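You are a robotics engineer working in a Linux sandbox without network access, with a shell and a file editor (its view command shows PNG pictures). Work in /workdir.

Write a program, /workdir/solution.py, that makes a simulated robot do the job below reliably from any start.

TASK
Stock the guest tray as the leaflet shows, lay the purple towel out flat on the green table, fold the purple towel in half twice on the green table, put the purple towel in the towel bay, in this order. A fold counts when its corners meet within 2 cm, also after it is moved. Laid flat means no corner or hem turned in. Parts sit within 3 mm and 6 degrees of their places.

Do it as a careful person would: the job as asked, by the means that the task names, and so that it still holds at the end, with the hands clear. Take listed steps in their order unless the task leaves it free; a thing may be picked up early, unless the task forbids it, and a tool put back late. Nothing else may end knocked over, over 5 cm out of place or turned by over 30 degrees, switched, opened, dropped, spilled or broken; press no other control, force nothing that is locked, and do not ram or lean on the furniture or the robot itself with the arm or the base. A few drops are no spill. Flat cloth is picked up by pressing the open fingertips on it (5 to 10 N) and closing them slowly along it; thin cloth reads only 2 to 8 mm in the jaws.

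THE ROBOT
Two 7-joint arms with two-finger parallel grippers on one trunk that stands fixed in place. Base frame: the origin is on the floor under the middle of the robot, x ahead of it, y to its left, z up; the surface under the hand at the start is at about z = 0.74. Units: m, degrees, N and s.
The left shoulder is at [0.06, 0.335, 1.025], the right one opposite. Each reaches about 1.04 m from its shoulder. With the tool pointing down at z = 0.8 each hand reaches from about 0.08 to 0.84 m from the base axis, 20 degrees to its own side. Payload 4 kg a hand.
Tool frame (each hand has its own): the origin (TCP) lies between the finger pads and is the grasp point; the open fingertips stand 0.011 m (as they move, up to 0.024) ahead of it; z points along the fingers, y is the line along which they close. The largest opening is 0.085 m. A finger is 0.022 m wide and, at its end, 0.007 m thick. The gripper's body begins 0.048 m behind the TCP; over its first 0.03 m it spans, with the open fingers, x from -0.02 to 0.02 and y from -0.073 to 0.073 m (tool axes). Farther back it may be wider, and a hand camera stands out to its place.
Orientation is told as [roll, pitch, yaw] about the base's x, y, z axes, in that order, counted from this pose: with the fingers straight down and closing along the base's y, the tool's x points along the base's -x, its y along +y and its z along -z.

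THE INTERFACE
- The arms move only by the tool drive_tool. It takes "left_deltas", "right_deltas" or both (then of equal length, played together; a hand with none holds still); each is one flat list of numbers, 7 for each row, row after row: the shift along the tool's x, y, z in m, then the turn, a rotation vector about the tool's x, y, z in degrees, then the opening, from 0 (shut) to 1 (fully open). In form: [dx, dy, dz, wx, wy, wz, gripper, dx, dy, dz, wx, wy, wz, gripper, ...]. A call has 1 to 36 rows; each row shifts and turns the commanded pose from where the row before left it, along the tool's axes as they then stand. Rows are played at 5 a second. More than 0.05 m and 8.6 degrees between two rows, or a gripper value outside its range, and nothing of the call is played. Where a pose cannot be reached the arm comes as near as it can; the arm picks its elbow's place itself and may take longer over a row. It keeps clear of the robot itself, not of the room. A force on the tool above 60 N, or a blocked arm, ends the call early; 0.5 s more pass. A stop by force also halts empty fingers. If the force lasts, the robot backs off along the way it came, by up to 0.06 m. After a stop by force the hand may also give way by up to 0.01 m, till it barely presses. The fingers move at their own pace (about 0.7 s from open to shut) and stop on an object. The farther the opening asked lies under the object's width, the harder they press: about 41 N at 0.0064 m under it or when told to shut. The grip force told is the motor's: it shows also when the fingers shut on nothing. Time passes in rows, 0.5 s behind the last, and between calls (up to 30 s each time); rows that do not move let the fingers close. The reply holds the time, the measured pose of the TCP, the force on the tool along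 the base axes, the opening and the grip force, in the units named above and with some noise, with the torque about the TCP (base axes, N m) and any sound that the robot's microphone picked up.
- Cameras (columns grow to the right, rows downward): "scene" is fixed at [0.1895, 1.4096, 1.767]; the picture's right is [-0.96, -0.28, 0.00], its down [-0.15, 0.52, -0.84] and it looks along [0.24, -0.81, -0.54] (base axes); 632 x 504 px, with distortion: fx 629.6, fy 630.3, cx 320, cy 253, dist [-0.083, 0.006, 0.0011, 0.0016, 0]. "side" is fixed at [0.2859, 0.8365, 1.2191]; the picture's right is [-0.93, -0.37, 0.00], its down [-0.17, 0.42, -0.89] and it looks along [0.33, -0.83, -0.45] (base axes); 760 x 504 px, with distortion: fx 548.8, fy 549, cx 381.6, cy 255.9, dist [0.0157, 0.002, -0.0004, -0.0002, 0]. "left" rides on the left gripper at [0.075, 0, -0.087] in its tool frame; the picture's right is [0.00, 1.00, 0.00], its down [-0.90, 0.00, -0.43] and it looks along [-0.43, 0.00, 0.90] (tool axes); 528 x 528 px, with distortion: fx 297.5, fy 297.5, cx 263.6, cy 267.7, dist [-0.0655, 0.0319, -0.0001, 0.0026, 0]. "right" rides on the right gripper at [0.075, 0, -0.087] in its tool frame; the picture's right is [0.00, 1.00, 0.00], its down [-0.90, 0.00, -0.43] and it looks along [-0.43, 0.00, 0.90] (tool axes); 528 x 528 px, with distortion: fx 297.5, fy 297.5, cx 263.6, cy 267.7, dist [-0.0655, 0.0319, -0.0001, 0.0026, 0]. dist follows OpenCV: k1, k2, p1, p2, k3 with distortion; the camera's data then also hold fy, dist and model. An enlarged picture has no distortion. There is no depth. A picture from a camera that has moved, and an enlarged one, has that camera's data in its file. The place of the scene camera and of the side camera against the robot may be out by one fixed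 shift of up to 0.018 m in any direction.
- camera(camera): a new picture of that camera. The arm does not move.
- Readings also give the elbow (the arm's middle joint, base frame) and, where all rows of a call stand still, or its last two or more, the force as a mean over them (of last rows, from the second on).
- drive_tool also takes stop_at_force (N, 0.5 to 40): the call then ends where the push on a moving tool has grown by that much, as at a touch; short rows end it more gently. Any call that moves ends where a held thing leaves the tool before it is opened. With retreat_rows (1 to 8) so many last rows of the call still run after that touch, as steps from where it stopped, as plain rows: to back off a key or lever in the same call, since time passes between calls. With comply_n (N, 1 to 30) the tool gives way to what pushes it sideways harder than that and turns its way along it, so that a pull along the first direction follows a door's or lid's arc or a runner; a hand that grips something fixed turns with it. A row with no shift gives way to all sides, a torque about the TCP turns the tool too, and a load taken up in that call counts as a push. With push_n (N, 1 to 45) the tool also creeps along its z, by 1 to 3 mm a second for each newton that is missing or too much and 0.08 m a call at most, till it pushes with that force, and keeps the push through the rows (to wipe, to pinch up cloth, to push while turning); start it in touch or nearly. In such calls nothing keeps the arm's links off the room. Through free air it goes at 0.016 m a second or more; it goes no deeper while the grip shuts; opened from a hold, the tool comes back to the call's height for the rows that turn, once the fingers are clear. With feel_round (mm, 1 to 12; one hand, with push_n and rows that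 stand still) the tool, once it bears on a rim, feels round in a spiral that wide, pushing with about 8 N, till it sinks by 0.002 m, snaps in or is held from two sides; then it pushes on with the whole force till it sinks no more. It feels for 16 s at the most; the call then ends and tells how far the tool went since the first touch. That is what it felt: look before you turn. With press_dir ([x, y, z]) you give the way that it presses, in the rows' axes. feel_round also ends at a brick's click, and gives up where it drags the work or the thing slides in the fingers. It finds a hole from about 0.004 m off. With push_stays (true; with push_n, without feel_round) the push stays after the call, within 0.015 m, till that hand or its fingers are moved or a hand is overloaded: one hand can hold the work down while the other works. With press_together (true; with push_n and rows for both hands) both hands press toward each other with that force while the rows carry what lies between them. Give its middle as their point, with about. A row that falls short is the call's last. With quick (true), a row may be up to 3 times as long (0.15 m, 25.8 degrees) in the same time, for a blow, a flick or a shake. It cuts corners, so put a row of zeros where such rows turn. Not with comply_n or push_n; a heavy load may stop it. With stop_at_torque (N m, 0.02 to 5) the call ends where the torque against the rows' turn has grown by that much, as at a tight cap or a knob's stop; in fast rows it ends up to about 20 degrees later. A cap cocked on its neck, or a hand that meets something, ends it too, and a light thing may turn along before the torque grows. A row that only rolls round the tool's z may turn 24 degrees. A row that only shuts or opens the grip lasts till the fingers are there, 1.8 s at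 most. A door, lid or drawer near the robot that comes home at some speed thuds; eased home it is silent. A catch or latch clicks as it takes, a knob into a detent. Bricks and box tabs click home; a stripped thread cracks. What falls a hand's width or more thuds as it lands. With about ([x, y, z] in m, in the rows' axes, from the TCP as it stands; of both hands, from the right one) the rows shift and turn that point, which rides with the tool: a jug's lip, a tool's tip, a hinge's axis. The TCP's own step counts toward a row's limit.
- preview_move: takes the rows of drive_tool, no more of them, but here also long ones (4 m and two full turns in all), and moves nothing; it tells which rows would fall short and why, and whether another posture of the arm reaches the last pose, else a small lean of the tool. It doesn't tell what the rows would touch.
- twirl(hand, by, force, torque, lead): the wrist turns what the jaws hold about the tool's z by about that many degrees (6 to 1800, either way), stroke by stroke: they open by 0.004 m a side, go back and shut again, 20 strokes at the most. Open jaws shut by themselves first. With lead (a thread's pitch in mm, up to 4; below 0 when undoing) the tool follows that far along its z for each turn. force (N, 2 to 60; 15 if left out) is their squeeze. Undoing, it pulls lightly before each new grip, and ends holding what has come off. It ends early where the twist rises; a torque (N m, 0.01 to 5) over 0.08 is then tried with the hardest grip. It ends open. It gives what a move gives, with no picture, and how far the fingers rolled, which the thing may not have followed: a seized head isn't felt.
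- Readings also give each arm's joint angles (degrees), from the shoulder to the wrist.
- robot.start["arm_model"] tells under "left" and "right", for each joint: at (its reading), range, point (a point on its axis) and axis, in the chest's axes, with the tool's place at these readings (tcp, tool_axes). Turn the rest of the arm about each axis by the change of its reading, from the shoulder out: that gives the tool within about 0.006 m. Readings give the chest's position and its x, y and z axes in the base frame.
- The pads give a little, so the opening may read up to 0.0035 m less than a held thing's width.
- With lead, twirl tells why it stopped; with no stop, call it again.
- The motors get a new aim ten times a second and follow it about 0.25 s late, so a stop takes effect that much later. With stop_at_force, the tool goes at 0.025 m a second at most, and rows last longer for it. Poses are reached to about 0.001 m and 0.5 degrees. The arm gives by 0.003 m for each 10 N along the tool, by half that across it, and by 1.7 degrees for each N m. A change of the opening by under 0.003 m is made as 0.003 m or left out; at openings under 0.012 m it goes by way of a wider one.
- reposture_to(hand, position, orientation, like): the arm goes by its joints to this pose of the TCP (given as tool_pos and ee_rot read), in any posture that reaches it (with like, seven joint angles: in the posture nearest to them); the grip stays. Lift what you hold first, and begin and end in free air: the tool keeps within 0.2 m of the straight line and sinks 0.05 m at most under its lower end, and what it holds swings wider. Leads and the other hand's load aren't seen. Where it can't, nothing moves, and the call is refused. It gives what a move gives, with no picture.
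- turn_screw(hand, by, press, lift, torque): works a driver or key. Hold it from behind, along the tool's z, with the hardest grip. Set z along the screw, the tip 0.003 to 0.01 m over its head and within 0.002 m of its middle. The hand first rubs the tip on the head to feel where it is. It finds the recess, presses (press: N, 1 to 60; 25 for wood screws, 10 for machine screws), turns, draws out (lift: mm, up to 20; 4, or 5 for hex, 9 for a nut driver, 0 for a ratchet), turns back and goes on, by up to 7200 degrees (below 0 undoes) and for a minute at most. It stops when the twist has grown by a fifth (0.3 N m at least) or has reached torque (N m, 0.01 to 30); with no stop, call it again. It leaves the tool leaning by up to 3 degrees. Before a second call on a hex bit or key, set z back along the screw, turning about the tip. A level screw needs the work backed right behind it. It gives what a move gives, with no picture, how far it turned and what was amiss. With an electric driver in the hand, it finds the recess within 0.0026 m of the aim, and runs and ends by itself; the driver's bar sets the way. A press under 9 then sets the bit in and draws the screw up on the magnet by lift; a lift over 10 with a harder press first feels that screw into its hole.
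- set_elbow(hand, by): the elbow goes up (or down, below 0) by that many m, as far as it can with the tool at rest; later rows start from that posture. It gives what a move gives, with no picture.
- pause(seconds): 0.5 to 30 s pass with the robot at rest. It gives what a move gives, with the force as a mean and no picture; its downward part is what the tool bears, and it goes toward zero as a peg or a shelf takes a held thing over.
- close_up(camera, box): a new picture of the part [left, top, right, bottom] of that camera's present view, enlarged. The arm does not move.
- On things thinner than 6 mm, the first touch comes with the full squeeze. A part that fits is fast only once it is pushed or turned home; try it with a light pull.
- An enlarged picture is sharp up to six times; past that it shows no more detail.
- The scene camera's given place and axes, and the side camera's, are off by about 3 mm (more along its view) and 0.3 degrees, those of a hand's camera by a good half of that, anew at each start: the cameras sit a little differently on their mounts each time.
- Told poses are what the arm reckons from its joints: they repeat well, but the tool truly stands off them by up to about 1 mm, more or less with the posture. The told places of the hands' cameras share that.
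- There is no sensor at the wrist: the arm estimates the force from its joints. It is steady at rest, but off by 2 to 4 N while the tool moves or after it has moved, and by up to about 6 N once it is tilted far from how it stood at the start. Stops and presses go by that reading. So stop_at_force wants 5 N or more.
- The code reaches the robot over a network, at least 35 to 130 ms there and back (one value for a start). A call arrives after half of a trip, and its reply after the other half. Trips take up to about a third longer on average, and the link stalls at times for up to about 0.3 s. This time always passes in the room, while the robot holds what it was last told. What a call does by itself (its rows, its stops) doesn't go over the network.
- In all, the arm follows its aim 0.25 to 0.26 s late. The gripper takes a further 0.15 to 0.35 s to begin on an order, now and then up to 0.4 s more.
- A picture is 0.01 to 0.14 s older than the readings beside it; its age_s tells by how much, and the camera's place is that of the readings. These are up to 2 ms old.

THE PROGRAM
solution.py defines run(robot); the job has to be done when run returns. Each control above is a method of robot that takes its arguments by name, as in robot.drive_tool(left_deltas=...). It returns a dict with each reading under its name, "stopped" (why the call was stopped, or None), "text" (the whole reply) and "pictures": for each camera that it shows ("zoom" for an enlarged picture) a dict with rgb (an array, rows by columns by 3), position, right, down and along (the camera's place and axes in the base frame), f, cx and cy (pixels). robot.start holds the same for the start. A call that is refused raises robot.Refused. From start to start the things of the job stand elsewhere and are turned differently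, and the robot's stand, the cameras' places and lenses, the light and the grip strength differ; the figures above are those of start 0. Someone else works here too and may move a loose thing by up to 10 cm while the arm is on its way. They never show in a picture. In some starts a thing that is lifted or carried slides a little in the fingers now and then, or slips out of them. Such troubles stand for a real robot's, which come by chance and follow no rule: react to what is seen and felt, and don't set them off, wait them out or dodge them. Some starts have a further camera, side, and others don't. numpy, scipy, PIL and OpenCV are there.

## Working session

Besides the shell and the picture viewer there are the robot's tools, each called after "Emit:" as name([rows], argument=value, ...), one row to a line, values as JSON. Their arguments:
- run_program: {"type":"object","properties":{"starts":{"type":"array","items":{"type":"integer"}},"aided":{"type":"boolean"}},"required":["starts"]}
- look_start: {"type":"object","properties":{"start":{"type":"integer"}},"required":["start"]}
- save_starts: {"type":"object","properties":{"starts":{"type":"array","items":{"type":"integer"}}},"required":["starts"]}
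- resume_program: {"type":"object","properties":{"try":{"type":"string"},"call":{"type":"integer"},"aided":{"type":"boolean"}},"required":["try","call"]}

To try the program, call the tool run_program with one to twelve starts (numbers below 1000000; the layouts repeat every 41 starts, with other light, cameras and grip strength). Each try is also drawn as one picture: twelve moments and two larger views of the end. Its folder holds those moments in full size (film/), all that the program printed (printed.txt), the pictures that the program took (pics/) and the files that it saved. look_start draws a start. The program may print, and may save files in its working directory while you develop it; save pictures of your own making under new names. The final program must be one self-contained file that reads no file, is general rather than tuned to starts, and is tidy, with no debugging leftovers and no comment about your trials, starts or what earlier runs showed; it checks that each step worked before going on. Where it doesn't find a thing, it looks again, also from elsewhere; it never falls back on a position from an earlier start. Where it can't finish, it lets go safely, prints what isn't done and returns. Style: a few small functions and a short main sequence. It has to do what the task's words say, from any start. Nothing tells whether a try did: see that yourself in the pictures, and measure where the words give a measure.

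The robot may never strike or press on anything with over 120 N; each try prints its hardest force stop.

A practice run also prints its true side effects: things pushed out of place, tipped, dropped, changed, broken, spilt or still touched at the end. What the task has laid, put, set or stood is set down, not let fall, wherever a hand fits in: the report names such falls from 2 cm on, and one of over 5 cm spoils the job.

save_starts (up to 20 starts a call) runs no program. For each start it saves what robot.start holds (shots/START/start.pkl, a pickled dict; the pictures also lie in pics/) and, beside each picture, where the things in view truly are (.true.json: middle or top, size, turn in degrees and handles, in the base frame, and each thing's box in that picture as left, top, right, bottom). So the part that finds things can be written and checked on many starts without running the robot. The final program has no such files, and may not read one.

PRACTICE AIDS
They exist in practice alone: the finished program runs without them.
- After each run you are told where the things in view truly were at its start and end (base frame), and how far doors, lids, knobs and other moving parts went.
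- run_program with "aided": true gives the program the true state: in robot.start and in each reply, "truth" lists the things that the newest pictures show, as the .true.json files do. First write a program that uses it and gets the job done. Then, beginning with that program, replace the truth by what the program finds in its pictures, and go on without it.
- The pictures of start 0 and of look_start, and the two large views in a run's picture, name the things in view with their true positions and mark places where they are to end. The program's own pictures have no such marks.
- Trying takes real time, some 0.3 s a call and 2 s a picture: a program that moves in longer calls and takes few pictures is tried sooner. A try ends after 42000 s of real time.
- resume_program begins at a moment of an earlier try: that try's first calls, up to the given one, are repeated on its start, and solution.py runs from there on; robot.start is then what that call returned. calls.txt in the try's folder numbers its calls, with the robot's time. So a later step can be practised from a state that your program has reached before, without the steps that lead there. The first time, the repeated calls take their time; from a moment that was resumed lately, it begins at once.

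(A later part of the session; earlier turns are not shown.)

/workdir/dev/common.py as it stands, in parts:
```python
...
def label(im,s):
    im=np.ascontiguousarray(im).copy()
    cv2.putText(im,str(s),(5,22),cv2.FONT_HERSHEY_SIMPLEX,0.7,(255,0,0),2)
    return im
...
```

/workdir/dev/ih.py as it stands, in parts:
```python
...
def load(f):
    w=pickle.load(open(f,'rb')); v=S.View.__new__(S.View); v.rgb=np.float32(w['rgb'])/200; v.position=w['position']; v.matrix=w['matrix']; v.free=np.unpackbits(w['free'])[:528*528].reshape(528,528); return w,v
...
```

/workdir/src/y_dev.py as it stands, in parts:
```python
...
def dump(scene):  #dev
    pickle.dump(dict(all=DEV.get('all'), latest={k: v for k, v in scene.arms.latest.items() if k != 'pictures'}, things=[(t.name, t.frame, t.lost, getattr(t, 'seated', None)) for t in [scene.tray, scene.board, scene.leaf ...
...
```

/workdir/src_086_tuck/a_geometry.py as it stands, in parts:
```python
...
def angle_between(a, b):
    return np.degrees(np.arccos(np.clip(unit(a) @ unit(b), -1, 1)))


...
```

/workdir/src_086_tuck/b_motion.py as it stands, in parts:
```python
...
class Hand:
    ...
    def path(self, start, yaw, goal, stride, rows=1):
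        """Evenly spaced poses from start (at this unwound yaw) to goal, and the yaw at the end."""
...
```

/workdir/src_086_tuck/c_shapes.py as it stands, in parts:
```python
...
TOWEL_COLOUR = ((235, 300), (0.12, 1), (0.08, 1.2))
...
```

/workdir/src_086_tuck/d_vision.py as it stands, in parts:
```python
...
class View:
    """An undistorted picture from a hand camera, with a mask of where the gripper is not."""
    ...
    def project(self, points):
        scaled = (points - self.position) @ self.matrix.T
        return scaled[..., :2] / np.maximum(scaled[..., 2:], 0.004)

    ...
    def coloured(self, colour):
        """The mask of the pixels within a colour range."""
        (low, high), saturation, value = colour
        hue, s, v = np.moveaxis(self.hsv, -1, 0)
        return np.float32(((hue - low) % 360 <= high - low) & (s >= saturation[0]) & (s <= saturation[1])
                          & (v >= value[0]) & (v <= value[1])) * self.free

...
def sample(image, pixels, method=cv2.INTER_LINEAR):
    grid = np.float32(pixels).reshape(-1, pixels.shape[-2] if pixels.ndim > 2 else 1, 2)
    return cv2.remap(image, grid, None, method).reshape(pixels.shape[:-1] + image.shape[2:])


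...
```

Emit:
run_program(starts=[878,879,880,881,882,883,884,885,886,887,888,889], aided=true)

```text
start 878: the program ran to its end; ended at 192 s after 77 calls; force stops 0; side effects: none; picture: runs/098_start878/film.png
truly, at the start (base frame, m): guest tray middle [0.616, -0.495, 0.753], turned -85.0 degrees; green rinsing cup middle [0.605, 0.265, 0.784], turned -89.0 degrees; green cup lid middle [0.515, 0.263, 0.761], turned -89.0 degrees; shampoo bottle middle [0.688, 0.152, 0.79], turned -89.0 degrees; body wash bottle middle [0.618, 0.15, 0.79], turned -89.0 degrees; white soap dish middle [0.422, 0.217, 0.756], turned 45.0 degrees; yellow soap bar middle [0.456, 0.11, 0.759], turned -96.0 degrees; toothbrush box middle [0.69, 0.287, 0.827], turned -89.0 degrees; toothbrush box middle [0.691, 0.227, 0.827], turned -89.0 degrees; purple towel middle [0.588, -0.148, 0.754], its own corners [[0.7, -0.012, 0.743], [0.449, 0.006, 0.744], [0.488, -0.283, 0.743], [0.691, -0.31, 0.758]], 63% lying open; green table top [0.77, -0.15, 0.74], turned -90.0 degrees; towel bay top [0.546, -0.5, 0.745], turned -85.0 degrees
truly, at the end (base frame, m): guest tray middle [0.616, -0.495, 0.753], turned -85.0 degrees; green rinsing cup middle [0.605, 0.265, 0.784], turned -89.0 degrees; green cup lid middle [0.515, 0.263, 0.761], turned -89.0 degrees; shampoo bottle middle [0.688, 0.152, 0.79], turned -89.0 degrees; body wash bottle middle [0.618, 0.15, 0.79], turned -89.0 degrees; white soap dish middle [0.422, 0.217, 0.756], turned 45.0 degrees; yellow soap bar middle [0.456, 0.11, 0.759], turned -96.0 degrees; toothbrush box middle [0.69, 0.287, 0.827], turned -89.0 degrees; toothbrush box middle [0.691, 0.227, 0.827], turned -89.0 degrees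; purple towel middle [0.546, -0.499, 0.758], its own corners [[0.474, -0.581, 0.758], [0.476, -0.575, 0.765], [0.47, -0.576, 0.748], [0.476, -0.579, 0.753]], 26% lying open; green table top [0.77, -0.15, 0.74], turned -90.0 degrees; towel bay top [0.546, -0.5, 0.745], turned -85.0 degrees; grey parts board middle [0.571, 0.209, 0.753], turned -89.0 degrees
truly, parts that move: brown carton back bottom flap turns from 90 (shut) to 0 (open) degrees: 0 at the start, 0 to 0 on the way, 0 at the end; brown carton front bottom flap turns from 90 (shut) to 0 (open) degrees: 0 at the start, 0 to 0 on the way, 0 at the end; brown carton left bottom flap turns from 90 (shut) to 0 (open) degrees: 0 at the start, 0 to 0 on the way, 0 at the end

start 879: the program ran to its end; ended at 198 s after 78 calls; force stops 0; side effects: none; picture: runs/098_start879/film.png
truly, at the start (base frame, m): guest tray middle [0.662, -0.374, 0.753], turned -19.0 degrees; green rinsing cup middle [0.62, 0.43, 0.784], turned -95.0 degrees; green cup lid middle [0.53, 0.438, 0.761], turned -95.0 degrees; shampoo bottle middle [0.689, 0.308, 0.79], turned -95.0 degrees; body wash bottle middle [0.464, 0.324, 0.79], turned 55.0 degrees; white soap dish middle [0.449, 0.475, 0.756], turned 178.0 degrees; yellow soap bar middle [0.541, 0.336, 0.759], turned -95.0 degrees; toothbrush box middle [0.706, 0.442, 0.827], turned -95.0 degrees; toothbrush box middle [0.701, 0.382, 0.827], turned -95.0 degrees; purple towel middle [0.591, 0.07, 0.754], its own corners [[0.755, 0.137, 0.743], [0.543, 0.272, 0.744], [0.439, -0.001, 0.743], [0.605, -0.121, 0.758]], 63% lying open; green table top [0.77, 0.05, 0.74], turned -90.0 degrees; towel bay top [0.64, -0.44, 0.745], turned -19.0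 degrees; dried plum tin middle [0.463, -0.14, 0.561], turned -90.0 degrees
truly, at the end (base frame, m): guest tray middle [0.662, -0.374, 0.753], turned -19.0 degrees; green rinsing cup middle [0.62, 0.43, 0.784], turned -95.0 degrees; green cup lid middle [0.53, 0.438, 0.761], turned -95.0 degrees; shampoo bottle middle [0.689, 0.308, 0.79], turned -95.0 degrees; body wash bottle middle [0.464, 0.324, 0.79], turned 55.0 degrees; white soap dish middle [0.449, 0.475, 0.756], turned 178.0 degrees; yellow soap bar middle [0.541, 0.336, 0.759], turned -95.0 degrees; toothbrush box middle [0.706, 0.442, 0.827], turned -95.0 degrees; toothbrush box middle [0.701, 0.382, 0.827], turned -95.0 degrees; purple towel middle [0.638, -0.45, 0.758], its own corners [[0.54, -0.498, 0.759], [0.543, -0.492, 0.766], [0.539, -0.494, 0.748], [0.537, -0.494, 0.754]], 26% lying open; green table top [0.77, 0.05, 0.74], turned -90.0 degrees; towel bay top [0.64, -0.44, 0.745], turned -19.0 degrees; grey parts board middle [0.58, 0.378, 0.753], turned -95.0 degrees
truly, parts that move: brown carton back bottom flap turns from 90 (shut) to 0 (open) degrees: 0 at the start, 0 to 0 on the way, 0 at the end; brown carton front bottom flap turns from 90 (shut) to 0 (open) degrees: 0 at the start, 0 to 0 on the way, 0 at the end; brown carton left bottom flap turns from 90 (shut) to 0 (open) degrees: 0 at the start, 0 to 0 on the way, 0 at the end

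start 880: the program ran to its end; ended at 240 s after 105 calls; force stops 0; side effects: none; picture: runs/098_start880/film.png
truly, at the start (base frame, m): guest tray middle [0.534, -0.403, 0.753], turned -90.0 degrees; green rinsing cup middle [0.569, 0.312, 0.784], turned -100.0 degrees; green cup lid middle [0.48, 0.328, 0.761], turned -100.0 degrees; shampoo bottle middle [0.39, 0.343, 0.79], turned 48.0 degrees; body wash bottle middle [0.559, 0.197, 0.79], turned -100.0 degrees; white soap dish middle [0.357, 0.247, 0.754], turned -65.0 degrees; yellow soap bar middle [0.483, 0.226, 0.759], turned -100.0 degrees; toothbrush box middle [0.656, 0.318, 0.827], turned -100.0 degrees; toothbrush box middle [0.646, 0.259, 0.827], turned -100.0 degrees; purple towel middle [0.532, -0.053, 0.754], its own corners [[0.672, 0.054, 0.743], [0.433, 0.129, 0.744], [0.404, -0.162, 0.743], [0.595, -0.235, 0.758]], 63% lying open; green table top [0.72, -0.05, 0.74], turned -90.0 degrees; towel bay top [0.464, -0.403, 0.745], turned -90.0 degrees; grey parts board middle [0.525, 0.264, 0.753], turned -100.0 degrees
truly, at the end (base frame, m): guest tray middle [0.534, -0.403, 0.753], turned -90.0 degrees; green rinsing cup middle [0.569, 0.312, 0.784], turned -100.0 degrees; green cup lid middle [0.48, 0.328, 0.761], turned -100.0 degrees; shampoo bottle middle [0.39, 0.343, 0.79], turned 48.0 degrees; body wash bottle middle [0.559, 0.197, 0.79], turned -100.0 degrees; white soap dish middle [0.357, 0.247, 0.754], turned -65.0 degrees; yellow soap bar middle [0.483, 0.226, 0.759], turned -100.0 degrees; toothbrush box middle [0.656, 0.318, 0.827], turned -100.0 degrees; toothbrush box middle [0.646, 0.259, 0.827], turned -100.0 degrees; purple towel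 middle [0.46, -0.408, 0.759], its own corners [[0.381, -0.499, 0.748], [0.379, -0.464, 0.766], [0.382, -0.459, 0.748], [0.371, -0.463, 0.756]], 29% lying open; green table top [0.72, -0.05, 0.74], turned -90.0 degrees; towel bay top [0.464, -0.403, 0.745], turned -90.0 degrees; grey parts board middle [0.525, 0.264, 0.753], turned -100.0 degrees
truly, parts that move: brown carton back bottom flap turns from 90 (shut) to 0 (open) degrees: 0 at the start, 0 to 0 on the way, 0 at the end; brown carton right bottom flap turns from 90 (shut) to 0 (open) degrees: -0 at the start, -0 to -0 on the way, -0 at the end; brown carton front bottom flap turns from 90 (shut) to 0 (open) degrees: 0 at the start, 0 to 0 on the way, 0 at the end; brown carton left bottom flap turns from 90 (shut) to 0 (open) degrees: 0 at the start, 0 to 0 on the way, 0 at the end

start 881: the program ran to its end; ended at 202 s after 83 calls; force stops 0; side effects: none; picture: runs/098_start881/film.png
truly, at the start (base frame, m): guest tray middle [0.583, -0.528, 0.753], turned -41.0 degrees; green rinsing cup middle [0.57, 0.322, 0.784], turned -95.0 degrees; green cup lid middle [0.48, 0.329, 0.761], turned -95.0 degrees; shampoo bottle middle [0.641, 0.201, 0.79], turned -95.0 degrees; body wash bottle middle [0.407, 0.26, 0.79], turned 80.0 degrees; white soap dish middle [0.367, 0.346, 0.754], turned 115.0 degrees; yellow soap bar middle [0.369, 0.209, 0.758], turned 5.0 degrees; toothbrush box middle [0.656, 0.335, 0.827], turned -95.0 degrees; toothbrush box middle [0.652, 0.275, 0.827], turned -95.0 degrees; purple towel middle [0.548, -0.074, 0.754], its own corners [[0.697, 0.021, 0.743], [0.465, 0.117, 0.744], [0.411, -0.17, 0.743], [0.594, -0.26, 0.758]], 63% lying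 open; green table top [0.72, -0.1, 0.74], turned -90.0 degrees; towel bay top [0.536, -0.58, 0.745], turned -41.0 degrees; grey parts board middle [0.531, 0.27, 0.753], turned -95.0 degrees
truly, at the end (base frame, m): guest tray middle [0.583, -0.528, 0.753], turned -41.0 degrees; green rinsing cup middle [0.57, 0.322, 0.784], turned -95.0 degrees; green cup lid middle [0.48, 0.329, 0.761], turned -95.0 degrees; shampoo bottle middle [0.641, 0.201, 0.79], turned -95.0 degrees; body wash bottle middle [0.407, 0.26, 0.79], turned 80.0 degrees; white soap dish middle [0.367, 0.346, 0.754], turned 115.0 degrees; yellow soap bar middle [0.369, 0.209, 0.758], turned 5.0 degrees; toothbrush box middle [0.656, 0.335, 0.827], turned -95.0 degrees; toothbrush box middle [0.652, 0.275, 0.827], turned -95.0 degrees; purple towel middle [0.524, -0.586, 0.758], its own corners [[0.412, -0.599, 0.757], [0.439, -0.566, 0.764], [0.42, -0.589, 0.748], [0.416, -0.584, 0.755]], 27% lying open; green table top [0.72, -0.1, 0.74], turned -90.0 degrees; towel bay top [0.536, -0.58, 0.745], turned -41.0 degrees; grey parts board middle [0.531, 0.27, 0.753], turned -95.0 degrees

start 882: the program ran to its end; ended at 203 s after 80 calls; force stops 0; side effects: none; picture: runs/098_start882/film.png
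truly, at the start (base frame, m): guest tray middle [0.656, -0.427, 0.753], turned -40.0 degrees; green rinsing cup middle [0.609, 0.399, 0.784], turned -94.0 degrees; green cup lid middle [0.519, 0.405, 0.761], turned -94.0 degrees; shampoo bottle middle [0.441, 0.27, 0.79], turned 14.0 degrees; body wash bottle middle [0.454, 0.411, 0.79], turned 168.0 degrees; white soap dish middle [0.404, 0.348, 0.754], turned 180.0 degrees; yellow soap bar middle [0.533, 0.304, 0.759], turned -94.0 degrees; toothbrush box middle [0.695, 0.414, 0.827], turned -94.0 degrees; toothbrush box middle [0.692, 0.354, 0.827], turned -94.0 degrees; purple towel middle [0.626, 0.025, 0.754], its own corners [[0.754, 0.147, 0.743], [0.508, 0.196, 0.744], [0.51, -0.095, 0.743], [0.707, -0.148, 0.758]], 63% lying open; green table top [0.77, 0.0, 0.74], turned -90.0 degrees; towel bay top [0.611, -0.48, 0.745], turned -40.0 degrees; dried plum tin middle [0.463, -0.19, 0.561], turned -90.0 degrees; nougat box middle [0.56, -0.237, 0.559], turned -90.0 degrees
truly, at the end (base frame, m): guest tray middle [0.656, -0.427, 0.753], turned -40.0 degrees; green rinsing cup middle [0.609, 0.399, 0.784], turned -94.0 degrees; green cup lid middle [0.519, 0.405, 0.761], turned -94.0 degrees; shampoo bottle middle [0.441, 0.27, 0.79], turned 14.0 degrees; body wash bottle middle [0.454, 0.411, 0.79], turned 168.0 degrees; white soap dish middle [0.404, 0.348, 0.754], turned 180.0 degrees; yellow soap bar middle [0.533, 0.304, 0.759], turned -94.0 degrees; toothbrush box middle [0.695, 0.414, 0.827], turned -94.0 degrees; toothbrush box middle [0.692, 0.354, 0.827], turned -94.0 degrees; purple towel middle [0.604, -0.48, 0.759], its own corners [[0.585, -0.584, 0.76], [0.589, -0.585, 0.766], [0.589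, -0.581, 0.748], [0.594, -0.587, 0.753]], 26% lying open; green table top [0.77, 0.0, 0.74], turned -90.0 degrees; towel bay top [0.611, -0.48, 0.745], turned -40.0 degrees; grey parts board middle [0.571, 0.346, 0.753], turned -94.0 degrees
truly, parts that move: brown carton back wall turns from 90 (shut) to 0 (open) degrees: 178 at the start, 178 to 178 on the way, 178 at the end; brown carton back bottom flap turns from 90 (shut) to 0 (open) degrees: 0 at the start, 0 to 0 on the way, 0 at the end; brown carton front bottom flap turns from 90 (shut) to 0 (open) degrees: 0 at the start, 0 to 0 on the way, 0 at the end; brown carton left bottom flap turns from 90 (shut) to 0 (open) degrees: 0 at the start, 0 to 0 on the way, 0 at the end; brown carton left wall turns from 90 (shut) to 0 (open) degrees: 2 at the start, 2 to 2 on the way, 2 at the end; brown carton right bottom flap turns from 90 (shut) to 0 (open) degrees: -0 at the start, -0 to -0 on the way, -0 at the end

start 883: the program ran to its end; ended at 203 s after 84 calls; force stops 0; side effects: none; picture: runs/098_start883/film.png
truly, at the start (base frame, m): guest tray middle [0.551, -0.54, 0.753], turned -63.0 degrees; green rinsing cup middle [0.514, 0.298, 0.784], turned -95.0 degrees; green cup lid middle [0.424, 0.306, 0.761], turned -95.0 degrees; shampoo bottle middle [0.359, 0.235, 0.79], turned 139.0 degrees; body wash bottle middle [0.513, 0.183, 0.79], turned -95.0 degrees; white soap dish middle [0.337, 0.148, 0.755], turned -58.0 degrees; yellow soap bar middle [0.435, 0.205, 0.759], turned -95.0 degrees; toothbrush box middle [0.6, 0.31, 0.827], turned -95.0 degrees; toothbrush box middle [0.595, 0.25, 0.827], turned -95.0 degrees; purple towel middle [0.511, -0.1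, 0.754], its own corners [[0.647, 0.015, 0.743], [0.403, 0.078, 0.744], [0.388, -0.214, 0.743], [0.583, -0.277, 0.758]], 63% lying open; green table top [0.67, -0.1, 0.74], turned -90.0 degrees; towel bay top [0.489, -0.572, 0.745], turned -63.0 degrees; grey parts board middle [0.474, 0.246, 0.753], turned -95.0 degrees; leaflet middle [0.837, -0.031, 0.873], turned -101.0 degrees
truly, at the end (base frame, m): guest tray middle [0.551, -0.54, 0.753], turned -63.0 degrees; green rinsing cup middle [0.514, 0.298, 0.784], turned -95.0 degrees; green cup lid middle [0.424, 0.306, 0.761], turned -95.0 degrees; shampoo bottle middle [0.359, 0.235, 0.79], turned 139.0 degrees; body wash bottle middle [0.513, 0.183, 0.79], turned -95.0 degrees; white soap dish middle [0.337, 0.148, 0.755], turned -58.0 degrees; yellow soap bar middle [0.435, 0.205, 0.759], turned -95.0 degrees; toothbrush box middle [0.6, 0.31, 0.827], turned -95.0 degrees; toothbrush box middle [0.595, 0.25, 0.827], turned -95.0 degrees; purple towel middle [0.491, -0.576, 0.759], its own corners [[0.443, -0.652, 0.76], [0.456, -0.676, 0.772], [0.445, -0.671, 0.748], [0.448, -0.671, 0.754]], 26% lying open; green table top [0.67, -0.1, 0.74], turned -90.0 degrees; towel bay top [0.489, -0.572, 0.745], turned -63.0 degrees; grey parts board middle [0.474, 0.246, 0.753], turned -95.0 degrees

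start 884: the program ran to its end; ended at 188 s after 83 calls; force stops 0; side effects: none; picture: runs/098_start884/film.png
truly, at the start (base frame, m): guest tray middle [0.605, -0.348, 0.753], turned -34.0 degrees; green rinsing cup middle [0.607, 0.427, 0.784], turned -101.0 degrees; green cup lid middle [0.519, 0.444, 0.761], turned -101.0 degrees; shampoo bottle middle [0.664, 0.299, 0.79], turned -101.0 degrees; body wash bottle middle [0.595, 0.312, 0.79], turned -101.0 degrees; white soap dish middle [0.436, 0.336, 0.756], turned -126.0 degrees; yellow soap bar middle [0.416, 0.45, 0.758], turned 105.0 degrees; toothbrush box middle [0.694, 0.43, 0.827], turned -101.0 degrees; toothbrush box middle [0.683, 0.371, 0.827], turned -101.0 degrees; purple towel middle [0.578, 0.074, 0.754], its own corners [[0.721, 0.178, 0.743], [0.483, 0.259, 0.744], [0.447, -0.03, 0.743], [0.636, -0.108, 0.758]], 63% lying open; green table top [0.77, 0.05, 0.74], turned -90.0 degrees; towel bay top [0.566, -0.406, 0.745], turned -34.0 degrees; grey parts board middle [0.562, 0.379, 0.753], turned -101.0 degrees
truly, at the end (base frame, m): guest tray middle [0.605, -0.348, 0.753], turned -34.0 degrees; green rinsing cup middle [0.607, 0.427, 0.784], turned -101.0 degrees; green cup lid middle [0.519, 0.444, 0.761], turned -101.0 degrees; shampoo bottle middle [0.664, 0.299, 0.79], turned -101.0 degrees; body wash bottle middle [0.595, 0.312, 0.79], turned -101.0 degrees; white soap dish middle [0.436, 0.336, 0.756], turned -126.0 degrees; yellow soap bar middle [0.416, 0.45, 0.758], turned 105.0 degrees; toothbrush box middle [0.694, 0.43, 0.827], turned -101.0 degrees; toothbrush box middle [0.683, 0.371, 0.827], turned -101.0 degrees; purple towel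 middle [0.559, -0.403, 0.759], its own corners [[0.449, -0.427, 0.757], [0.457, -0.419, 0.766], [0.456, -0.418, 0.748], [0.454, -0.425, 0.752]], 27% lying open; green table top [0.77, 0.05, 0.74], turned -90.0 degrees; towel bay top [0.566, -0.406, 0.745], turned -34.0 degrees; grey parts board middle [0.562, 0.379, 0.753], turned -101.0 degrees

start 885: the program ran to its end; ended at 189 s after 78 calls; force stops 0; side effects: none; picture: runs/098_start885/film.png
truly, at the start (base frame, m): guest tray middle [0.671, -0.319, 0.753], turned -96.0 degrees; green rinsing cup middle [0.656, 0.382, 0.784], turned -88.0 degrees; green cup lid middle [0.566, 0.379, 0.761], turned -88.0 degrees; shampoo bottle middle [0.74, 0.269, 0.79], turned -88.0 degrees; body wash bottle middle [0.67, 0.267, 0.79], turned -88.0 degrees; white soap dish middle [0.454, 0.365, 0.754], turned 130.0 degrees; yellow soap bar middle [0.487, 0.258, 0.759], turned 75.0 degrees; toothbrush box middle [0.741, 0.404, 0.827], turned -88.0 degrees; toothbrush box middle [0.743, 0.344, 0.827], turned -88.0 degrees; purple towel middle [0.626, 0.012, 0.754], its own corners [[0.787, 0.084, 0.743], [0.571, 0.213, 0.744], [0.476, -0.064, 0.743], [0.645, -0.179, 0.758]], 63% lying open; green table top [0.82, 0.0, 0.74], turned -90.0 degrees; towel bay top [0.601, -0.311, 0.745], turned -96.0 degrees; dried plum tin middle [0.513, -0.19, 0.561], turned -90.0 degrees
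truly, at the end (base frame, m): guest tray middle [0.671, -0.319, 0.753], turned -96.0 degrees; green rinsing cup middle [0.656, 0.382, 0.784], turned -88.0 degrees; green cup lid middle [0.566, 0.379, 0.761], turned -88.0 degrees; shampoo bottle middle [0.74, 0.269, 0.79], turned -88.0 degrees; body wash bottle middle [0.67, 0.267, 0.79], turned -88.0 degrees; white soap dish middle [0.454, 0.365, 0.754], turned 130.0 degrees; yellow soap bar middle [0.487, 0.258, 0.759], turned 75.0 degrees; toothbrush box middle [0.741, 0.404, 0.827], turned -88.0 degrees; toothbrush box middle [0.743, 0.344, 0.827], turned -88.0 degrees; purple towel middle [0.6, -0.316, 0.757], its own corners [[0.507, -0.382, 0.758], [0.518, -0.374, 0.77], [0.516, -0.379, 0.748], [0.512, -0.383, 0.753]], 27% lying open; green table top [0.82, 0.0, 0.74], turned -90.0 degrees; towel bay top [0.601, -0.311, 0.745], turned -96.0 degrees; grey parts board middle [0.623, 0.326, 0.753], turned -88.0 degrees
truly, parts that move: brown carton back bottom flap turns from 90 (shut) to 0 (open) degrees: 0 at the start, 0 to 0 on the way, 0 at the end; brown carton front bottom flap turns from 90 (shut) to 0 (open) degrees: 0 at the start, 0 to 0 on the way, 0 at the end; brown carton back wall turns from 90 (shut) to 0 (open) degrees: 178 at the start, 178 to 178 on the way, 178 at the end; brown carton right bottom flap turns from 90 (shut) to 0 (open) degrees: -0 at the start, -0 to -0 on the way, -0 at the end; brown carton left wall turns from 90 (shut) to 0 (open) degrees: 2 at the start, 2 to 2 on the way, 2 at the end; brown carton left bottom flap turns from 90 (shut) to 0 (open) degrees: 0 at the start, 0 to 0 on the way, 0 at the end

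start 886: the program ran to its end; ended at 169 s after 76 calls; force stops 0; side effects: none; picture: runs/098_start886/film.png
truly, at the start (base frame, m): guest tray middle [0.48, -0.554, 0.753], turned -26.0 degrees; green rinsing cup middle [0.492, 0.217, 0.784], turned -94.0 degrees; green cup lid middle [0.402, 0.224, 0.761], turned -94.0 degrees; shampoo bottle middle [0.563, 0.096, 0.79], turned -94.0 degrees; body wash bottle middle [0.494, 0.102, 0.79], turned -94.0 degrees; white soap dish middle [0.322, 0.13, 0.756], turned -51.0 degrees; yellow soap bar middle [0.324, 0.252, 0.759], turned -52.0 degrees; toothbrush box middle [0.578, 0.231, 0.827], turned -94.0 degrees; toothbrush box middle [0.574, 0.171, 0.827], turned -94.0 degrees; purple towel middle [0.532, -0.125, 0.754], its own corners [[0.665, -0.008, 0.743], [0.42, 0.05, 0.744], [0.412, -0.242, 0.743], [0.607, -0.302, 0.758]], 62% lying open; green table top [0.67, -0.15, 0.74], turned -90.0 degrees; towel bay top [0.45, -0.617, 0.745], turned -26.0 degrees; grey parts board middle [0.453, 0.165, 0.753], turned -94.0 degrees; leaflet middle [0.853, -0.273, 0.873], turned -88.0 degrees
truly, at the end (base frame, m): guest tray middle [0.48, -0.554, 0.753], turned -26.0 degrees; green rinsing cup middle [0.492, 0.217, 0.784], turned -94.0 degrees; green cup lid middle [0.402, 0.224, 0.761], turned -94.0 degrees; shampoo bottle middle [0.563, 0.096, 0.79], turned -94.0 degrees; body wash bottle middle [0.494, 0.102, 0.79], turned -94.0 degrees; white soap dish middle [0.322, 0.13, 0.756], turned -51.0 degrees; yellow soap bar middle [0.324, 0.252, 0.759], turned -52.0 degrees; toothbrush box middle [0.578, 0.231, 0.827], turned -94.0 degrees; toothbrush box middle [0.574, 0.171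, 0.827], turned -94.0 degrees; purple towel middle [0.442, -0.624, 0.757], its own corners [[0.338, -0.665, 0.757], [0.341, -0.653, 0.766], [0.341, -0.653, 0.748], [0.338, -0.654, 0.754]], 27% lying open; green table top [0.67, -0.15, 0.74], turned -90.0 degrees; towel bay top [0.45, -0.617, 0.745], turned -26.0 degrees; grey parts board middle [0.453, 0.165, 0.753], turned -94.0 degrees

start 887: the program ran to its end; ended at 203 s after 82 calls; force stops 0; side effects: none; picture: runs/098_start887/film.png
truly, at the start (base frame, m): guest tray middle [0.502, -0.534, 0.753], turned -32.0 degrees; green rinsing cup middle [0.453, 0.31, 0.784], turned -90.0 degrees; green cup lid middle [0.363, 0.311, 0.761], turned -90.0 degrees; shampoo bottle middle [0.532, 0.194, 0.79], turned -90.0 degrees; body wash bottle middle [0.462, 0.195, 0.79], turned -90.0 degrees; white soap dish middle [0.27, 0.297, 0.756], turned 31.0 degrees; yellow soap bar middle [0.301, 0.146, 0.758], turned -143.0 degrees; toothbrush box middle [0.538, 0.329, 0.827], turned -90.0 degrees; toothbrush box middle [0.538, 0.269, 0.827], turned -90.0 degrees; purple towel middle [0.475, -0.119, 0.754], its own corners [[0.584, 0.02, 0.743], [0.333, 0.032, 0.744], [0.378, -0.256, 0.743], [0.581, -0.279, 0.758]], 63% lying open; green table top [0.62, -0.1, 0.74], turned -90.0 degrees; towel bay top [0.465, -0.593, 0.745], turned -32.0 degrees; grey parts board middle [0.418, 0.255, 0.753], turned -90.0 degrees; leaflet middle [0.812, -0.065, 0.873], turned -86.0 degrees
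truly, at the end (base frame, m): guest tray middle [0.502, -0.534, 0.753], turned -32.0 degrees; green rinsing cup middle [0.453, 0.31, 0.784], turned -90.0 degrees; green cup lid middle [0.363, 0.311, 0.761], turned -90.0 degrees; shampoo bottle middle [0.532, 0.194, 0.79], turned -90.0 degrees; body wash bottle middle [0.462, 0.195, 0.79], turned -90.0 degrees; white soap dish middle [0.27, 0.297, 0.756], turned 31.0 degrees; yellow soap bar middle [0.301, 0.146, 0.758], turned -143.0 degrees; toothbrush box middle [0.538, 0.329, 0.827], turned -90.0 degrees; toothbrush box middle [0.538, 0.269, 0.827], turned -90.0 degrees; purple towel middle [0.455, -0.596, 0.757], its own corners [[0.342, -0.619, 0.757], [0.349, -0.609, 0.768], [0.354, -0.612, 0.748], [0.349, -0.609, 0.754]], 27% lying open; green table top [0.62, -0.1, 0.74], turned -90.0 degrees; towel bay top [0.465, -0.593, 0.745], turned -32.0 degrees; grey parts board middle [0.418, 0.255, 0.753], turned -90.0 degrees

start 888: the program ran to its end; ended at 179 s after 77 calls; force stops 0; side effects: none; picture: runs/098_start888/film.png
truly, at the start (base frame, m): guest tray middle [0.469, -0.39, 0.753], turned -104.0 degrees; green rinsing cup middle [0.283, 0.397, 0.784], turned 32.0 degrees; green cup lid middle [0.365, 0.355, 0.761], turned -90.0 degrees; shampoo bottle middle [0.535, 0.24, 0.79], turned -90.0 degrees; body wash bottle middle [0.465, 0.24, 0.79], turned -90.0 degrees; white soap dish middle [0.278, 0.238, 0.756], turned -40.0 degrees; yellow soap bar middle [0.385, 0.255, 0.759], turned -90.0 degrees; toothbrush box middle [0.54, 0.375, 0.827], turned -90.0 degrees; toothbrush box middle [0.54, 0.315, 0.827], turned -90.0 degrees; purple towel middle [0.461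, -0.049, 0.754], its own corners [[0.597, 0.065, 0.743], [0.353, 0.128, 0.744], [0.338, -0.163, 0.743], [0.533, -0.227, 0.758]], 63% lying open; green table top [0.62, -0.05, 0.74], turned -90.0 degrees; towel bay top [0.401, -0.374, 0.745], turned -104.0 degrees; grey parts board middle [0.42, 0.3, 0.753], turned -90.0 degrees; leaflet middle [0.798, -0.14, 0.873], turned -85.0 degrees
truly, at the end (base frame, m): guest tray middle [0.469, -0.39, 0.753], turned -104.0 degrees; green rinsing cup middle [0.283, 0.397, 0.784], turned 32.0 degrees; green cup lid middle [0.365, 0.355, 0.761], turned -90.0 degrees; shampoo bottle middle [0.535, 0.24, 0.79], turned -90.0 degrees; body wash bottle middle [0.465, 0.24, 0.79], turned -90.0 degrees; white soap dish middle [0.278, 0.238, 0.756], turned -40.0 degrees; yellow soap bar middle [0.385, 0.255, 0.759], turned -90.0 degrees; toothbrush box middle [0.54, 0.375, 0.827], turned -90.0 degrees; toothbrush box middle [0.54, 0.315, 0.827], turned -90.0 degrees; purple towel middle [0.397, -0.378, 0.757], its own corners [[0.301, -0.439, 0.756], [0.307, -0.42, 0.771], [0.3, -0.426, 0.748], [0.299, -0.425, 0.754]], 27% lying open; green table top [0.62, -0.05, 0.74], turned -90.0 degrees; towel bay top [0.401, -0.374, 0.745], turned -104.0 degrees; grey parts board middle [0.42, 0.3, 0.753], turned -90.0 degrees

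start 889: the program ran to its end; ended at 172 s after 76 calls; force stops 0; side effects: none; picture: runs/098_start889/film.png
truly, at the start (base frame, m): guest tray middle [0.506, -0.389, 0.753], turned -89.0 degrees; green rinsing cup middle [0.32, 0.387, 0.783], turned -145.0 degrees; green cup lid middle [0.428, 0.371, 0.761], turned -91.0 degrees; shampoo bottle middle [0.595, 0.252, 0.79], turned -91.0 degrees; body wash bottle middle [0.525, 0.254, 0.79], turned -91.0 degrees; white soap dish middle [0.354, 0.216, 0.756], turned 61.0 degrees; yellow soap bar middle [0.445, 0.271, 0.759], turned -91.0 degrees; toothbrush box middle [0.603, 0.387, 0.827], turned -91.0 degrees; toothbrush box middle [0.602, 0.327, 0.827], turned -91.0 degrees; purple towel middle [0.564, -0.057, 0.754], its own corners [[0.71, 0.042, 0.743], [0.475, 0.13, 0.744], [0.43, -0.159, 0.743], [0.617, -0.242, 0.758]], 63% lying open; green table top [0.67, -0.05, 0.74], turned -90.0 degrees; towel bay top [0.436, -0.39, 0.745], turned -89.0 degrees; grey parts board middle [0.481, 0.315, 0.753], turned -91.0 degrees; leaflet middle [0.866, -0.16, 0.873], turned -92.0 degrees
truly, at the end (base frame, m): guest tray middle [0.506, -0.389, 0.753], turned -89.0 degrees; green rinsing cup middle [0.32, 0.387, 0.783], turned -145.0 degrees; green cup lid middle [0.428, 0.371, 0.761], turned -91.0 degrees; shampoo bottle middle [0.595, 0.252, 0.79], turned -91.0 degrees; body wash bottle middle [0.525, 0.254, 0.79], turned -91.0 degrees; white soap dish middle [0.354, 0.216, 0.756], turned 61.0 degrees; yellow soap bar middle [0.445, 0.271, 0.759], turned -91.0 degrees; toothbrush box middle [0.603, 0.387, 0.827], turned -91.0 degrees; toothbrush box middle [0.602, 0.327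, 0.827], turned -91.0 degrees; purple towel middle [0.435, -0.387, 0.758], its own corners [[0.354, -0.461, 0.759], [0.358, -0.463, 0.764], [0.357, -0.457, 0.748], [0.354, -0.457, 0.754]], 25% lying open; green table top [0.67, -0.05, 0.74], turned -90.0 degrees; towel bay top [0.436, -0.39, 0.745], turned -89.0 degrees; grey parts board middle [0.481, 0.315, 0.753], turned -91.0 degrees
```

```bash
cd /workdir; cat > dev/tg.py <<'EOF'
# true corner spread at each straight-down look
import sys,re,glob,numpy as np
for run in sys.argv[1:]:
  for d in sorted(glob.glob(f'/workdir/runs/{run}_start*')):
    out=[]
    for l in open(d+'/log.txt'):
        if 'CORNERS' in l:
            m,e,q,z,_,a=eval(l.split('CORNERS')[1]); q=np.array(q); D=np.linalg.norm(q[:,None]-q[None],axis=-1).max(); r=q-q[2]
            out.append('m%2d t%2d (A%3d B%3d,%3d z%2d,%2d)%s'%(np.hypot(*m),D,r[0,0],r[1,0],r[1,1],z[0],z[1],' off%d'%a if a>3 else ''))
    print(d[-3:],' -> '.join(out))
EOF
python3 dev/tx.py 098 | cut -c1-140; python3 dev/tg.py 098
```

```text
098_878 d2 T0 r1  AB,DC  -4, 10  -7, -7 | aim  -7,  2 | ABD  -2,  4  -7,  0  -4, -7 zB 19 [11 11] | bay  -3,  5  -6,  0  -6,  4 zB 20 [ 6  6
098_879 d2 T0 l1  AB,DC   0,  8   1, -6 | aim  -3,  3 | ABD   2,  3   1, -5   3, -6 zB 20 [ 9  9] | bay  -2,  4  -3, -3   2,  1 zB 21 [ 6  6
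098_880 d3 T0 l1  AB,DC   5,  4   4, -2 | aim  -4,  7 | ABD  -5, 38  -3,  1   5, -2 zB 24 [41 41] | bay   3, 40   3,  5  11,  3 zB 21 [37 40
098_881 d2 T0 l1  AB,DC   4,  1   6, -6 | aim  -2,  8 | ABD   3, 17   2,  1   8, -5 zB 21 [22 22] | bay  -1, 13  -1,-12   6, -1 zB 21 [25 25
098_882 d1 T0 l1  AB,DC   3,  7  -1, -1 | aim  -7,  9 | ABD   3,  5  -6, -2   1, -2 zB 21 [11 11] | bay   6,  1   2, -7   0,  9 zB 20 [ 9 16
098_883 d2 T0 l1  AB,DC  -1,  8  -2, -5 | aim   0,  7 | ABD   0, 10   1,  1   2, -5 zB 23 [15 15] | bay  -4, 15   0,  1  -2,  2 zB 23 [14 15
098_884 d2 T0 l1  AB,DC   4,  6  -5,  0 | aim  -7,  9 | ABD   2, 11  -6,  1  -2,  0 zB 25 [12 12] | bay   1, 12  -6,  1  -2,  8 zB 24 [13 13
098_885 d2 T0 l1  AB,DC   1,  8   2, -4 | aim  -4,  8 | ABD   8,  8   0, -1   4, -4 zB 25 [12 12] | bay   9,  4  -2, -5   4,  4 zB 25 [13 13
098_886 d1 T0 r1  AB,DC  -1,  2   0,  1 | aim  -4, 13 | ABD  -1, 17   1,  1   4,  2 zB 21 [16 17] | bay  -3, 12  -1,-11   2,  2 zB 22 [23 23
098_887 d2 T0 r1  AB,DC   6,  4   6, -4 | aim  -5,  4 | ABD   5, 12  -2, -3   7, -4 zB 25 [16 16] | bay   6, 12  -2,-10   6,  0 zB 24 [24 24
098_888 d2 T0 r1  AB,DC   4,  6   1, -5 | aim  -4,  6 | ABD   1, 13  -3, -4   5, -5 zB 25 [18 18] | bay  -3, 13  -6, -7   1, -1 zB 26 [19 19
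098_889 d1 T0 r1  AB,DC   1,  7   3, -2 | aim  -5, 11 | ABD   3, 10  -1,  1   6, -1 zB 22 [11 11] | bay   2,  4   0,-11   3,  0 zB 21 [15 15
878 m 7 t 6 (A  5 B -1, -6 z13,20)
879 m10 t 7 (A  4 B -3, -3 z14,21)
880 m 4 t40 (A 40 B  5,  4 z 3,21)
881 m28 t25 (A 13 B-12, -1 z23,21) -> m 4 t43 (A 13 B-30, -1 z12,19)
882 m18 t16 (A  0 B -8,  2 z14,20) -> m34 t33 (A -1 B-25, -1 z15,20) -> m 8 t 9 (A -2 B  2,  3 z15,21)
883 m17 t15 (A 15 B  1,  0 z10,23) -> m12 t28 (A-18 B 10, -7 z15,27)
884 m16 t13 (A 12 B  1, -6 z12,24) -> m15 t12 (A 12 B  1, -1 z12,21)
885 m15 t12 (A  3 B -5, -2 z13,25)
886 m26 t23 (A 12 B-11, -1 z12,22) -> m14 t12 (A 12 B  0,  0 z12,21)
887 m27 t24 (A 13 B-10, -3 z11,24) -> m15 t13 (A 11 B -1,  6 z12,23)
888 m23 t20 (A 12 B -8, -6 z11,26)
889 m18 t15 (A  4 B-11,  0 z14,21) -> m 5 t 6 (A  4 B  6,  0 z14,19)
```

```bash
cd /workdir && sed -n 1,75p src/d_vision.py; ls runs/*/c*.pkl | wc -l; cat dev/lib.py | head -30
```

```text
# ---------------------------------------------------------------- pictures

CAMERA_MOUNT, CAMERA_AXIS = np.array([0.075, 0, -0.087]), np.array([-0.43, 0, 0.9])
FAINT_EDGE = 0.005
SURE, LIKELY = 0.74, 0.42  # match scores
by_score = itemgetter(0)
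CELL = 0.004
GRID = np.array([[(x, y, TABLE) for y in np.arange(-0.92, 0.8, CELL)] for x in np.arange(0.16, 1.08, CELL)])


class View:
    """An undistorted picture from a hand camera, with a mask of where the gripper is not."""

    def __init__(self, picture, tool, width, mount, balance=1):
        lens = np.array([[picture['f'], 0, picture['cx']], [0, picture.get('fy', picture['f']), picture['cy']], [0, 0, 1]])
        distortion = np.array(picture.get('dist', [0.0] * 5))
        self.rgb = cv2.undistort(np.float32(picture['rgb'][..., :3] / 255 * balance), lens, distortion)
        self.position = place(tool, mount)
        self.matrix = lens @ np.array([picture['right'], picture['down'], picture['along']])
        self.free = np.ones(self.rgb.shape[:2], np.uint8)
        for block in hand_blocks(width)[:10]:
            corners = np.array(list(itertools.product(*block.T)))
            self.fill(self.free, place(tool, corners), 0)
        self.free = cv2.erode(self.free, np.ones((5, 5), np.uint8), borderValue=0)

    def depth(self, points):
        return (points - self.position) @ self.matrix[2]

    def project(self, points):
        scaled = (points - self.position) @ self.matrix.T
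        return scaled[..., :2] / np.maximum(scaled[..., 2:], 0.004)

    def pixels_per_metre(self, point):
        return np.linalg.norm(np.cross(self.matrix[0], self.matrix[2])) / max(self.depth(point), 0.05)

    def on_level(self, pixels, height):
        """Where the rays through these pixels meet a level plane."""
        rays = np.insert(np.asarray(pixels, float), 2, 1, axis=-1) @ np.linalg.inv(self.matrix).T
        return self.position + rays * (height - self.position[2]) / np.minimum(rays[..., 2:], -1e-3)

    def fill(self, image, points, value):
        cv2.fillConvexPoly(image, cv2.convexHull(np.int32(np.round(self.project(points)))), value)

    def sees(self, points):
        return sample(self.free, self.project(points), cv2.INTER_NEAREST) > 0

    def without(self, things):
        """The same view with the outlines of these things masked out."""
        view = copy.copy(self)
        view.free = self.free.copy()
        for thing in things:
            for solid in thing.shape.solids:
                grown = solid + 0.002 * unit(solid - solid.mean(0))
                self.fill(view.free, place(thing.frame, grown), 0)
        view.edges = self.edges * view.free
        return view

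    def table_colour(self):
        pixels = np.argwhere(self.free[::6, ::6])[:, ::-1] * 6
        x, y, _ = self.on_level(pixels, TABLE).T
        colours = self.rgb[pixels[:, 1], pixels[:, 0]][(x > 0.3) & (x < 0.85) & (abs(y) < 0.65)]
        greenness = np.log(colours[:, 1] / (np.maximum(colours[:, 0], colours[:, 2]) + 0.02) + 0.02)
        return np.median(colours[greenness > np.percentile(greenness, 65)], axis=0)

    def coloured(self, colour):
        """The mask of the pixels within a colour range."""
        (low, high), saturation, value = colour
        hue, s, v = np.moveaxis(self.hsv, -1, 0)
        return np.float32(((hue - low) % 360 <= high - low) & (s >= saturation[0]) & (s <= saturation[1])
                          & (v >= value[0]) & (v <= value[1])) * self.free

    @cached_property
    def hsv(self):
        return cv2.cvtColor(cv2.GaussianBlur(self.rgb, (0, 0), 1.0), cv2.COLOR_RGB2HSV)
149
import sys,glob,types
sys.path.insert(0,'/workdir/dev')
from common import load,truth,sheet,label
import pickle, time
exec(''.join(open(f).read() for f in sorted(glob.glob('/workdir/src/*.py'))))
np.set_printoptions(precision=4,suppress=True,linewidth=200)
def draw(view,items,scale=2,crop=None,im=None):
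    im=cv2.resize(np.uint8(np.clip(view.rgb,0,1)*255),None,fx=scale,fy=scale,interpolation=cv2.INTER_CUBIC)
    for shape,frame in items:
        p,n,r=outline(shape,frame,view)
        for (u,v),s in zip(view.project(p),view.sees(p)):
            if abs(u)<2000 and abs(v)<2000: cv2.circle(im,(int(round((u+.5)*scale-.5)),int(round((v+.5)*scale-.5))),1 if scale>2 else 0,(255,0,0) if s else (0,0,255),-1)
    if crop is not None:
        c,h=crop; u,v=(view.project(c)*scale).astype(int); h=int(h*scale)
        im=cv2.copyMakeBorder(im,h,h,h,h,cv2.BORDER_CONSTANT); u=np.clip(u,0,im.shape[1]-2*h); v=np.clip(v,0,im.shape[0]-2*h); im=im[v:v+2*h,u:u+2*h]
    return im
def balance(v,g=None):
    g=np.float32((0.6,0.75,0.66)/v.table_colour()) if g is None else g
    v.rgb=v.rgb*g; return g
def show(T): 
    return '%s yaw %.2f tilt %.2f'%(np.round(T[:3,3]*1000,2),heading(T[:3,0]),angle_between(T[:3,2],Z))
def toolof(d,h): return pose(d[h+'_tool_pos'],Rotation.from_euler('xyz',d[h+'_ee_rot'],degrees=True).as_matrix()@DOWN)
def survey_views(s,run='013'):
    P=pickle.load(open(f'runs/{run}_start{s}/survey.pkl','rb')); d=load(s); V={}
    for h in('left','right'):
        shots=[(d['pictures'][h],toolof(d,h),JAWS)]+[(p,p['tool'],p['width']) for p in P if p['hand']==h]
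        m=camera_mount(shots); g=(0.6,0.75,0.66)/np.median([View(*x,m).table_colour() for x in shots],0)
        V[h]=[View(*x,m,g) for x in shots]; V[h+'m']=m
    return V
NAMES={'green rinsing cup':CUP,'green cup lid':LID,'toothbrush box':BOX,'white soap dish':DISH,'yellow soap bar':SOAP,'shampoo bottle':BLUE_BOTTLE,'body wash bottle':PINK_BOTTLE,'guest tray':TRAY,'leaflet':LEAFLET}
```

```bash
cd /workdir && cat > dev/lc.py <<'EOF'
import sys; sys.path.insert(0,'/workdir/dev')
from lib import *
def loadc(f):
    p=pickle.load(open(f,'rb')); rgb,pos,M,free=p['views'][0]; v=View.__new__(View); v.rgb=np.float32(rgb)/200; v.position=pos; v.matrix=M
    v.free=np.unpackbits(free)[:rgb.shape[0]*rgb.shape[1]].reshape(rgb.shape[:2]); p['view']=v; p['name']=f.split('runs/')[1].replace('_start',' ').replace('.pkl',''); return p
S=[loadc(f) for f in sorted(glob.glob('/workdir/runs/*/c*.pkl'))]
S=[p for p in S if np.any(p['true'])]
for p in S:
    v=p['view']; steps=np.arange(-0.08,0.025,0.001); p['points']=pts=p['corner']+steps[:,None,None]*p['axes'][0]+steps[:,None]*p['axes'][1]
    p['towel']=largest(sample(v.coloured(TOWEL_COLOUR),v.project(pts))>0.5); p['shade']=ndimage.gaussian_filter(sample(v.rgb,v.project(pts))[...,1],0.7)
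    p['off']=angle_between(v.position-p['corner'],Z); del p['view'],p['views']
pickle.dump(S,open('/workdir/dev/lc.pkl','wb')); print(len(S))
EOF
python3 dev/lc.py; cat > dev/lc2.py <<'EOF'
import pickle,numpy as np,cv2,sys
from scipy import ndimage
S=[p for p in pickle.load(open('/workdir/dev/lc.pkl','rb')) if p['off']<8]
def largest(mask):
    labels, count = ndimage.label(ndimage.binary_opening(mask))
    return labels == 1 + np.argmax(np.bincount(labels.ravel(), minlength=2)[1:])
def old(t,s,k=7,th=0.9):
    t=t.copy(); t[:20]=0; t[:,:20]=0
    return largest(t&(s>th*ndimage.maximum_filter(s*ndimage.binary_erosion(t),k)))
def new(t,s,k=21,th=0.9,n0=35,m=5,tol=1.06,o0=0):
    t=t.copy(); t[:,:n0]=0; t[:o0]=0
    inner=s*ndimage.binary_erosion(t)
    dark=(s<th*ndimage.maximum_filter(inner,7))|((s<th*ndimage.grey_closing(inner,k))&(s<tol*ndimage.minimum_filter(s,m)))
    return largest(t&~dark)
def ev(f,show=False,**k):
    E=[];ims=[]
    for p in S:
        ax=p['axes']; P=p['points']; top=f(p['towel'],p['shade'],**k)
        up,*lo=(P[m][(P[m]@w@[1,1]).argmax()] for m,w in((top,ax.T),(p['towel'],ax.T*(2,1)),(p['towel'],ax.T*(1,2))))
        e=(up-p['true'][1])@ax.T*1000; E.append(e)
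        if show and np.abs(e-(-2,-2)).max()>8:
            im=np.uint8(np.clip(p['shade']/np.median(p['shade'][p['towel']])*150,0,255)); im=cv2.cvtColor(cv2.resize(im,None,fx=2,fy=2),cv2.COLOR_GRAY2BGR); im[...,2][cv2.resize(np.uint8(top),None,fx=2,fy=2)>0]//=2
            px=lambda q:tuple(int(x) for x in (((q-P[0,0])@ax.T)*2000)[::-1])
            cv2.circle(im,px(up),3,(0,255,255),1); cv2.circle(im,px(p['true'][1]),2,(0,0,255),-1); cv2.putText(im,p['name'],(2,12),0,0.4,(255,255,255),1); ims.append(im)
    E=np.array(E); bad=np.abs(E-(-2,-2)).max(1)>8
    print(f.__name__,k,'bad',bad.sum(),'of',len(E),'over',(E[:,0]>8).sum(),'mean',E[~bad].mean(0).round(1),'sd',E[~bad].std(0).round(1))
    if show:
        ims+=[ims[0]*0]*(-len(ims)%6); cv2.imwrite('/workdir/view/c.png',np.vstack([np.hstack(ims[i:i+6]) for i in range(0,len(ims),6)]))
if __name__=='__main__':
    ev(old)
    for k in(11,15): ev(old,k=k)
    for k in(15,25,35):
      for th in (0.9,0.93):
        for n0 in(20,35,45): ev(new,k=k,th=th,n0=n0)
    ev(new,show=True,k=25)
EOF
python3 dev/lc2.py
```

```text
149
old {} bad 17 of 145 over 14 mean [-2.3 -1.6] sd [1.4 1.3]
old {'k': 11} bad 18 of 145 over 15 mean [-2.4 -1.6] sd [1.5 1.3]
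old {'k': 15} bad 28 of 145 over 18 mean [-2.6 -1.8] sd [1.4 1.5]
new {'k': 15, 'th': 0.9, 'n0': 20} bad 14 of 145 over 10 mean [-2.3 -1.6] sd [1.4 1.3]
new {'k': 15, 'th': 0.9, 'n0': 35} bad 14 of 145 over 11 mean [-2.3 -1.6] sd [1.4 1.3]
new {'k': 15, 'th': 0.9, 'n0': 45} bad 14 of 145 over 12 mean [-2.3 -1.6] sd [1.4 1.3]
new {'k': 15, 'th': 0.93, 'n0': 20} bad 17 of 145 over 12 mean [-2.6 -1.8] sd [1.6 1.3]
new {'k': 15, 'th': 0.93, 'n0': 35} bad 19 of 145 over 13 mean [-2.5 -1.8] sd [1.5 1.2]
new {'k': 15, 'th': 0.93, 'n0': 45} bad 20 of 145 over 12 mean [-2.6 -1.8] sd [1.3 1.2]
new {'k': 25, 'th': 0.9, 'n0': 20} bad 15 of 145 over 12 mean [-2.3 -1.6] sd [1.5 1.3]
new {'k': 25, 'th': 0.9, 'n0': 35} bad 14 of 145 over 11 mean [-2.3 -1.6] sd [1.5 1.3]
new {'k': 25, 'th': 0.9, 'n0': 45} bad 15 of 145 over 12 mean [-2.3 -1.6] sd [1.5 1.3]
new {'k': 25, 'th': 0.93, 'n0': 20} bad 20 of 145 over 12 mean [-2.6 -1.9] sd [1.6 1.3]
new {'k': 25, 'th': 0.93, 'n0': 35} bad 22 of 145 over 13 mean [-2.5 -1.9] sd [1.5 1.2]
new {'k': 25, 'th': 0.93, 'n0': 45} bad 23 of 145 over 14 mean [-2.6 -1.8] sd [1.4 1.2]
new {'k': 35, 'th': 0.9, 'n0': 20} bad 15 of 145 over 12 mean [-2.3 -1.6] sd [1.5 1.3]
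new {'k': 35, 'th': 0.9, 'n0': 35} bad 14 of 145 over 11 mean [-2.3 -1.6] sd [1.5 1.3]
new {'k': 35, 'th': 0.9, 'n0': 45} bad 16 of 145 over 13 mean [-2.2 -1.6] sd [1.4 1.3]
new {'k': 35, 'th': 0.93, 'n0': 20} bad 20 of 145 over 12 mean [-2.6 -1.9] sd [1.6 1.3]
new {'k': 35, 'th': 0.93, 'n0': 35} bad 22 of 145 over 14 mean [-2.5 -1.9] sd [1.5 1.3]
new {'k': 35, 'th': 0.93, 'n0': 45} bad 23 of 145 over 14 mean [-2.6 -1.9] sd [1.3 1.3]
new {'k': 25} bad 14 of 145 over 11 mean [-2.3 -1.6] sd [1.5 1.3]
```

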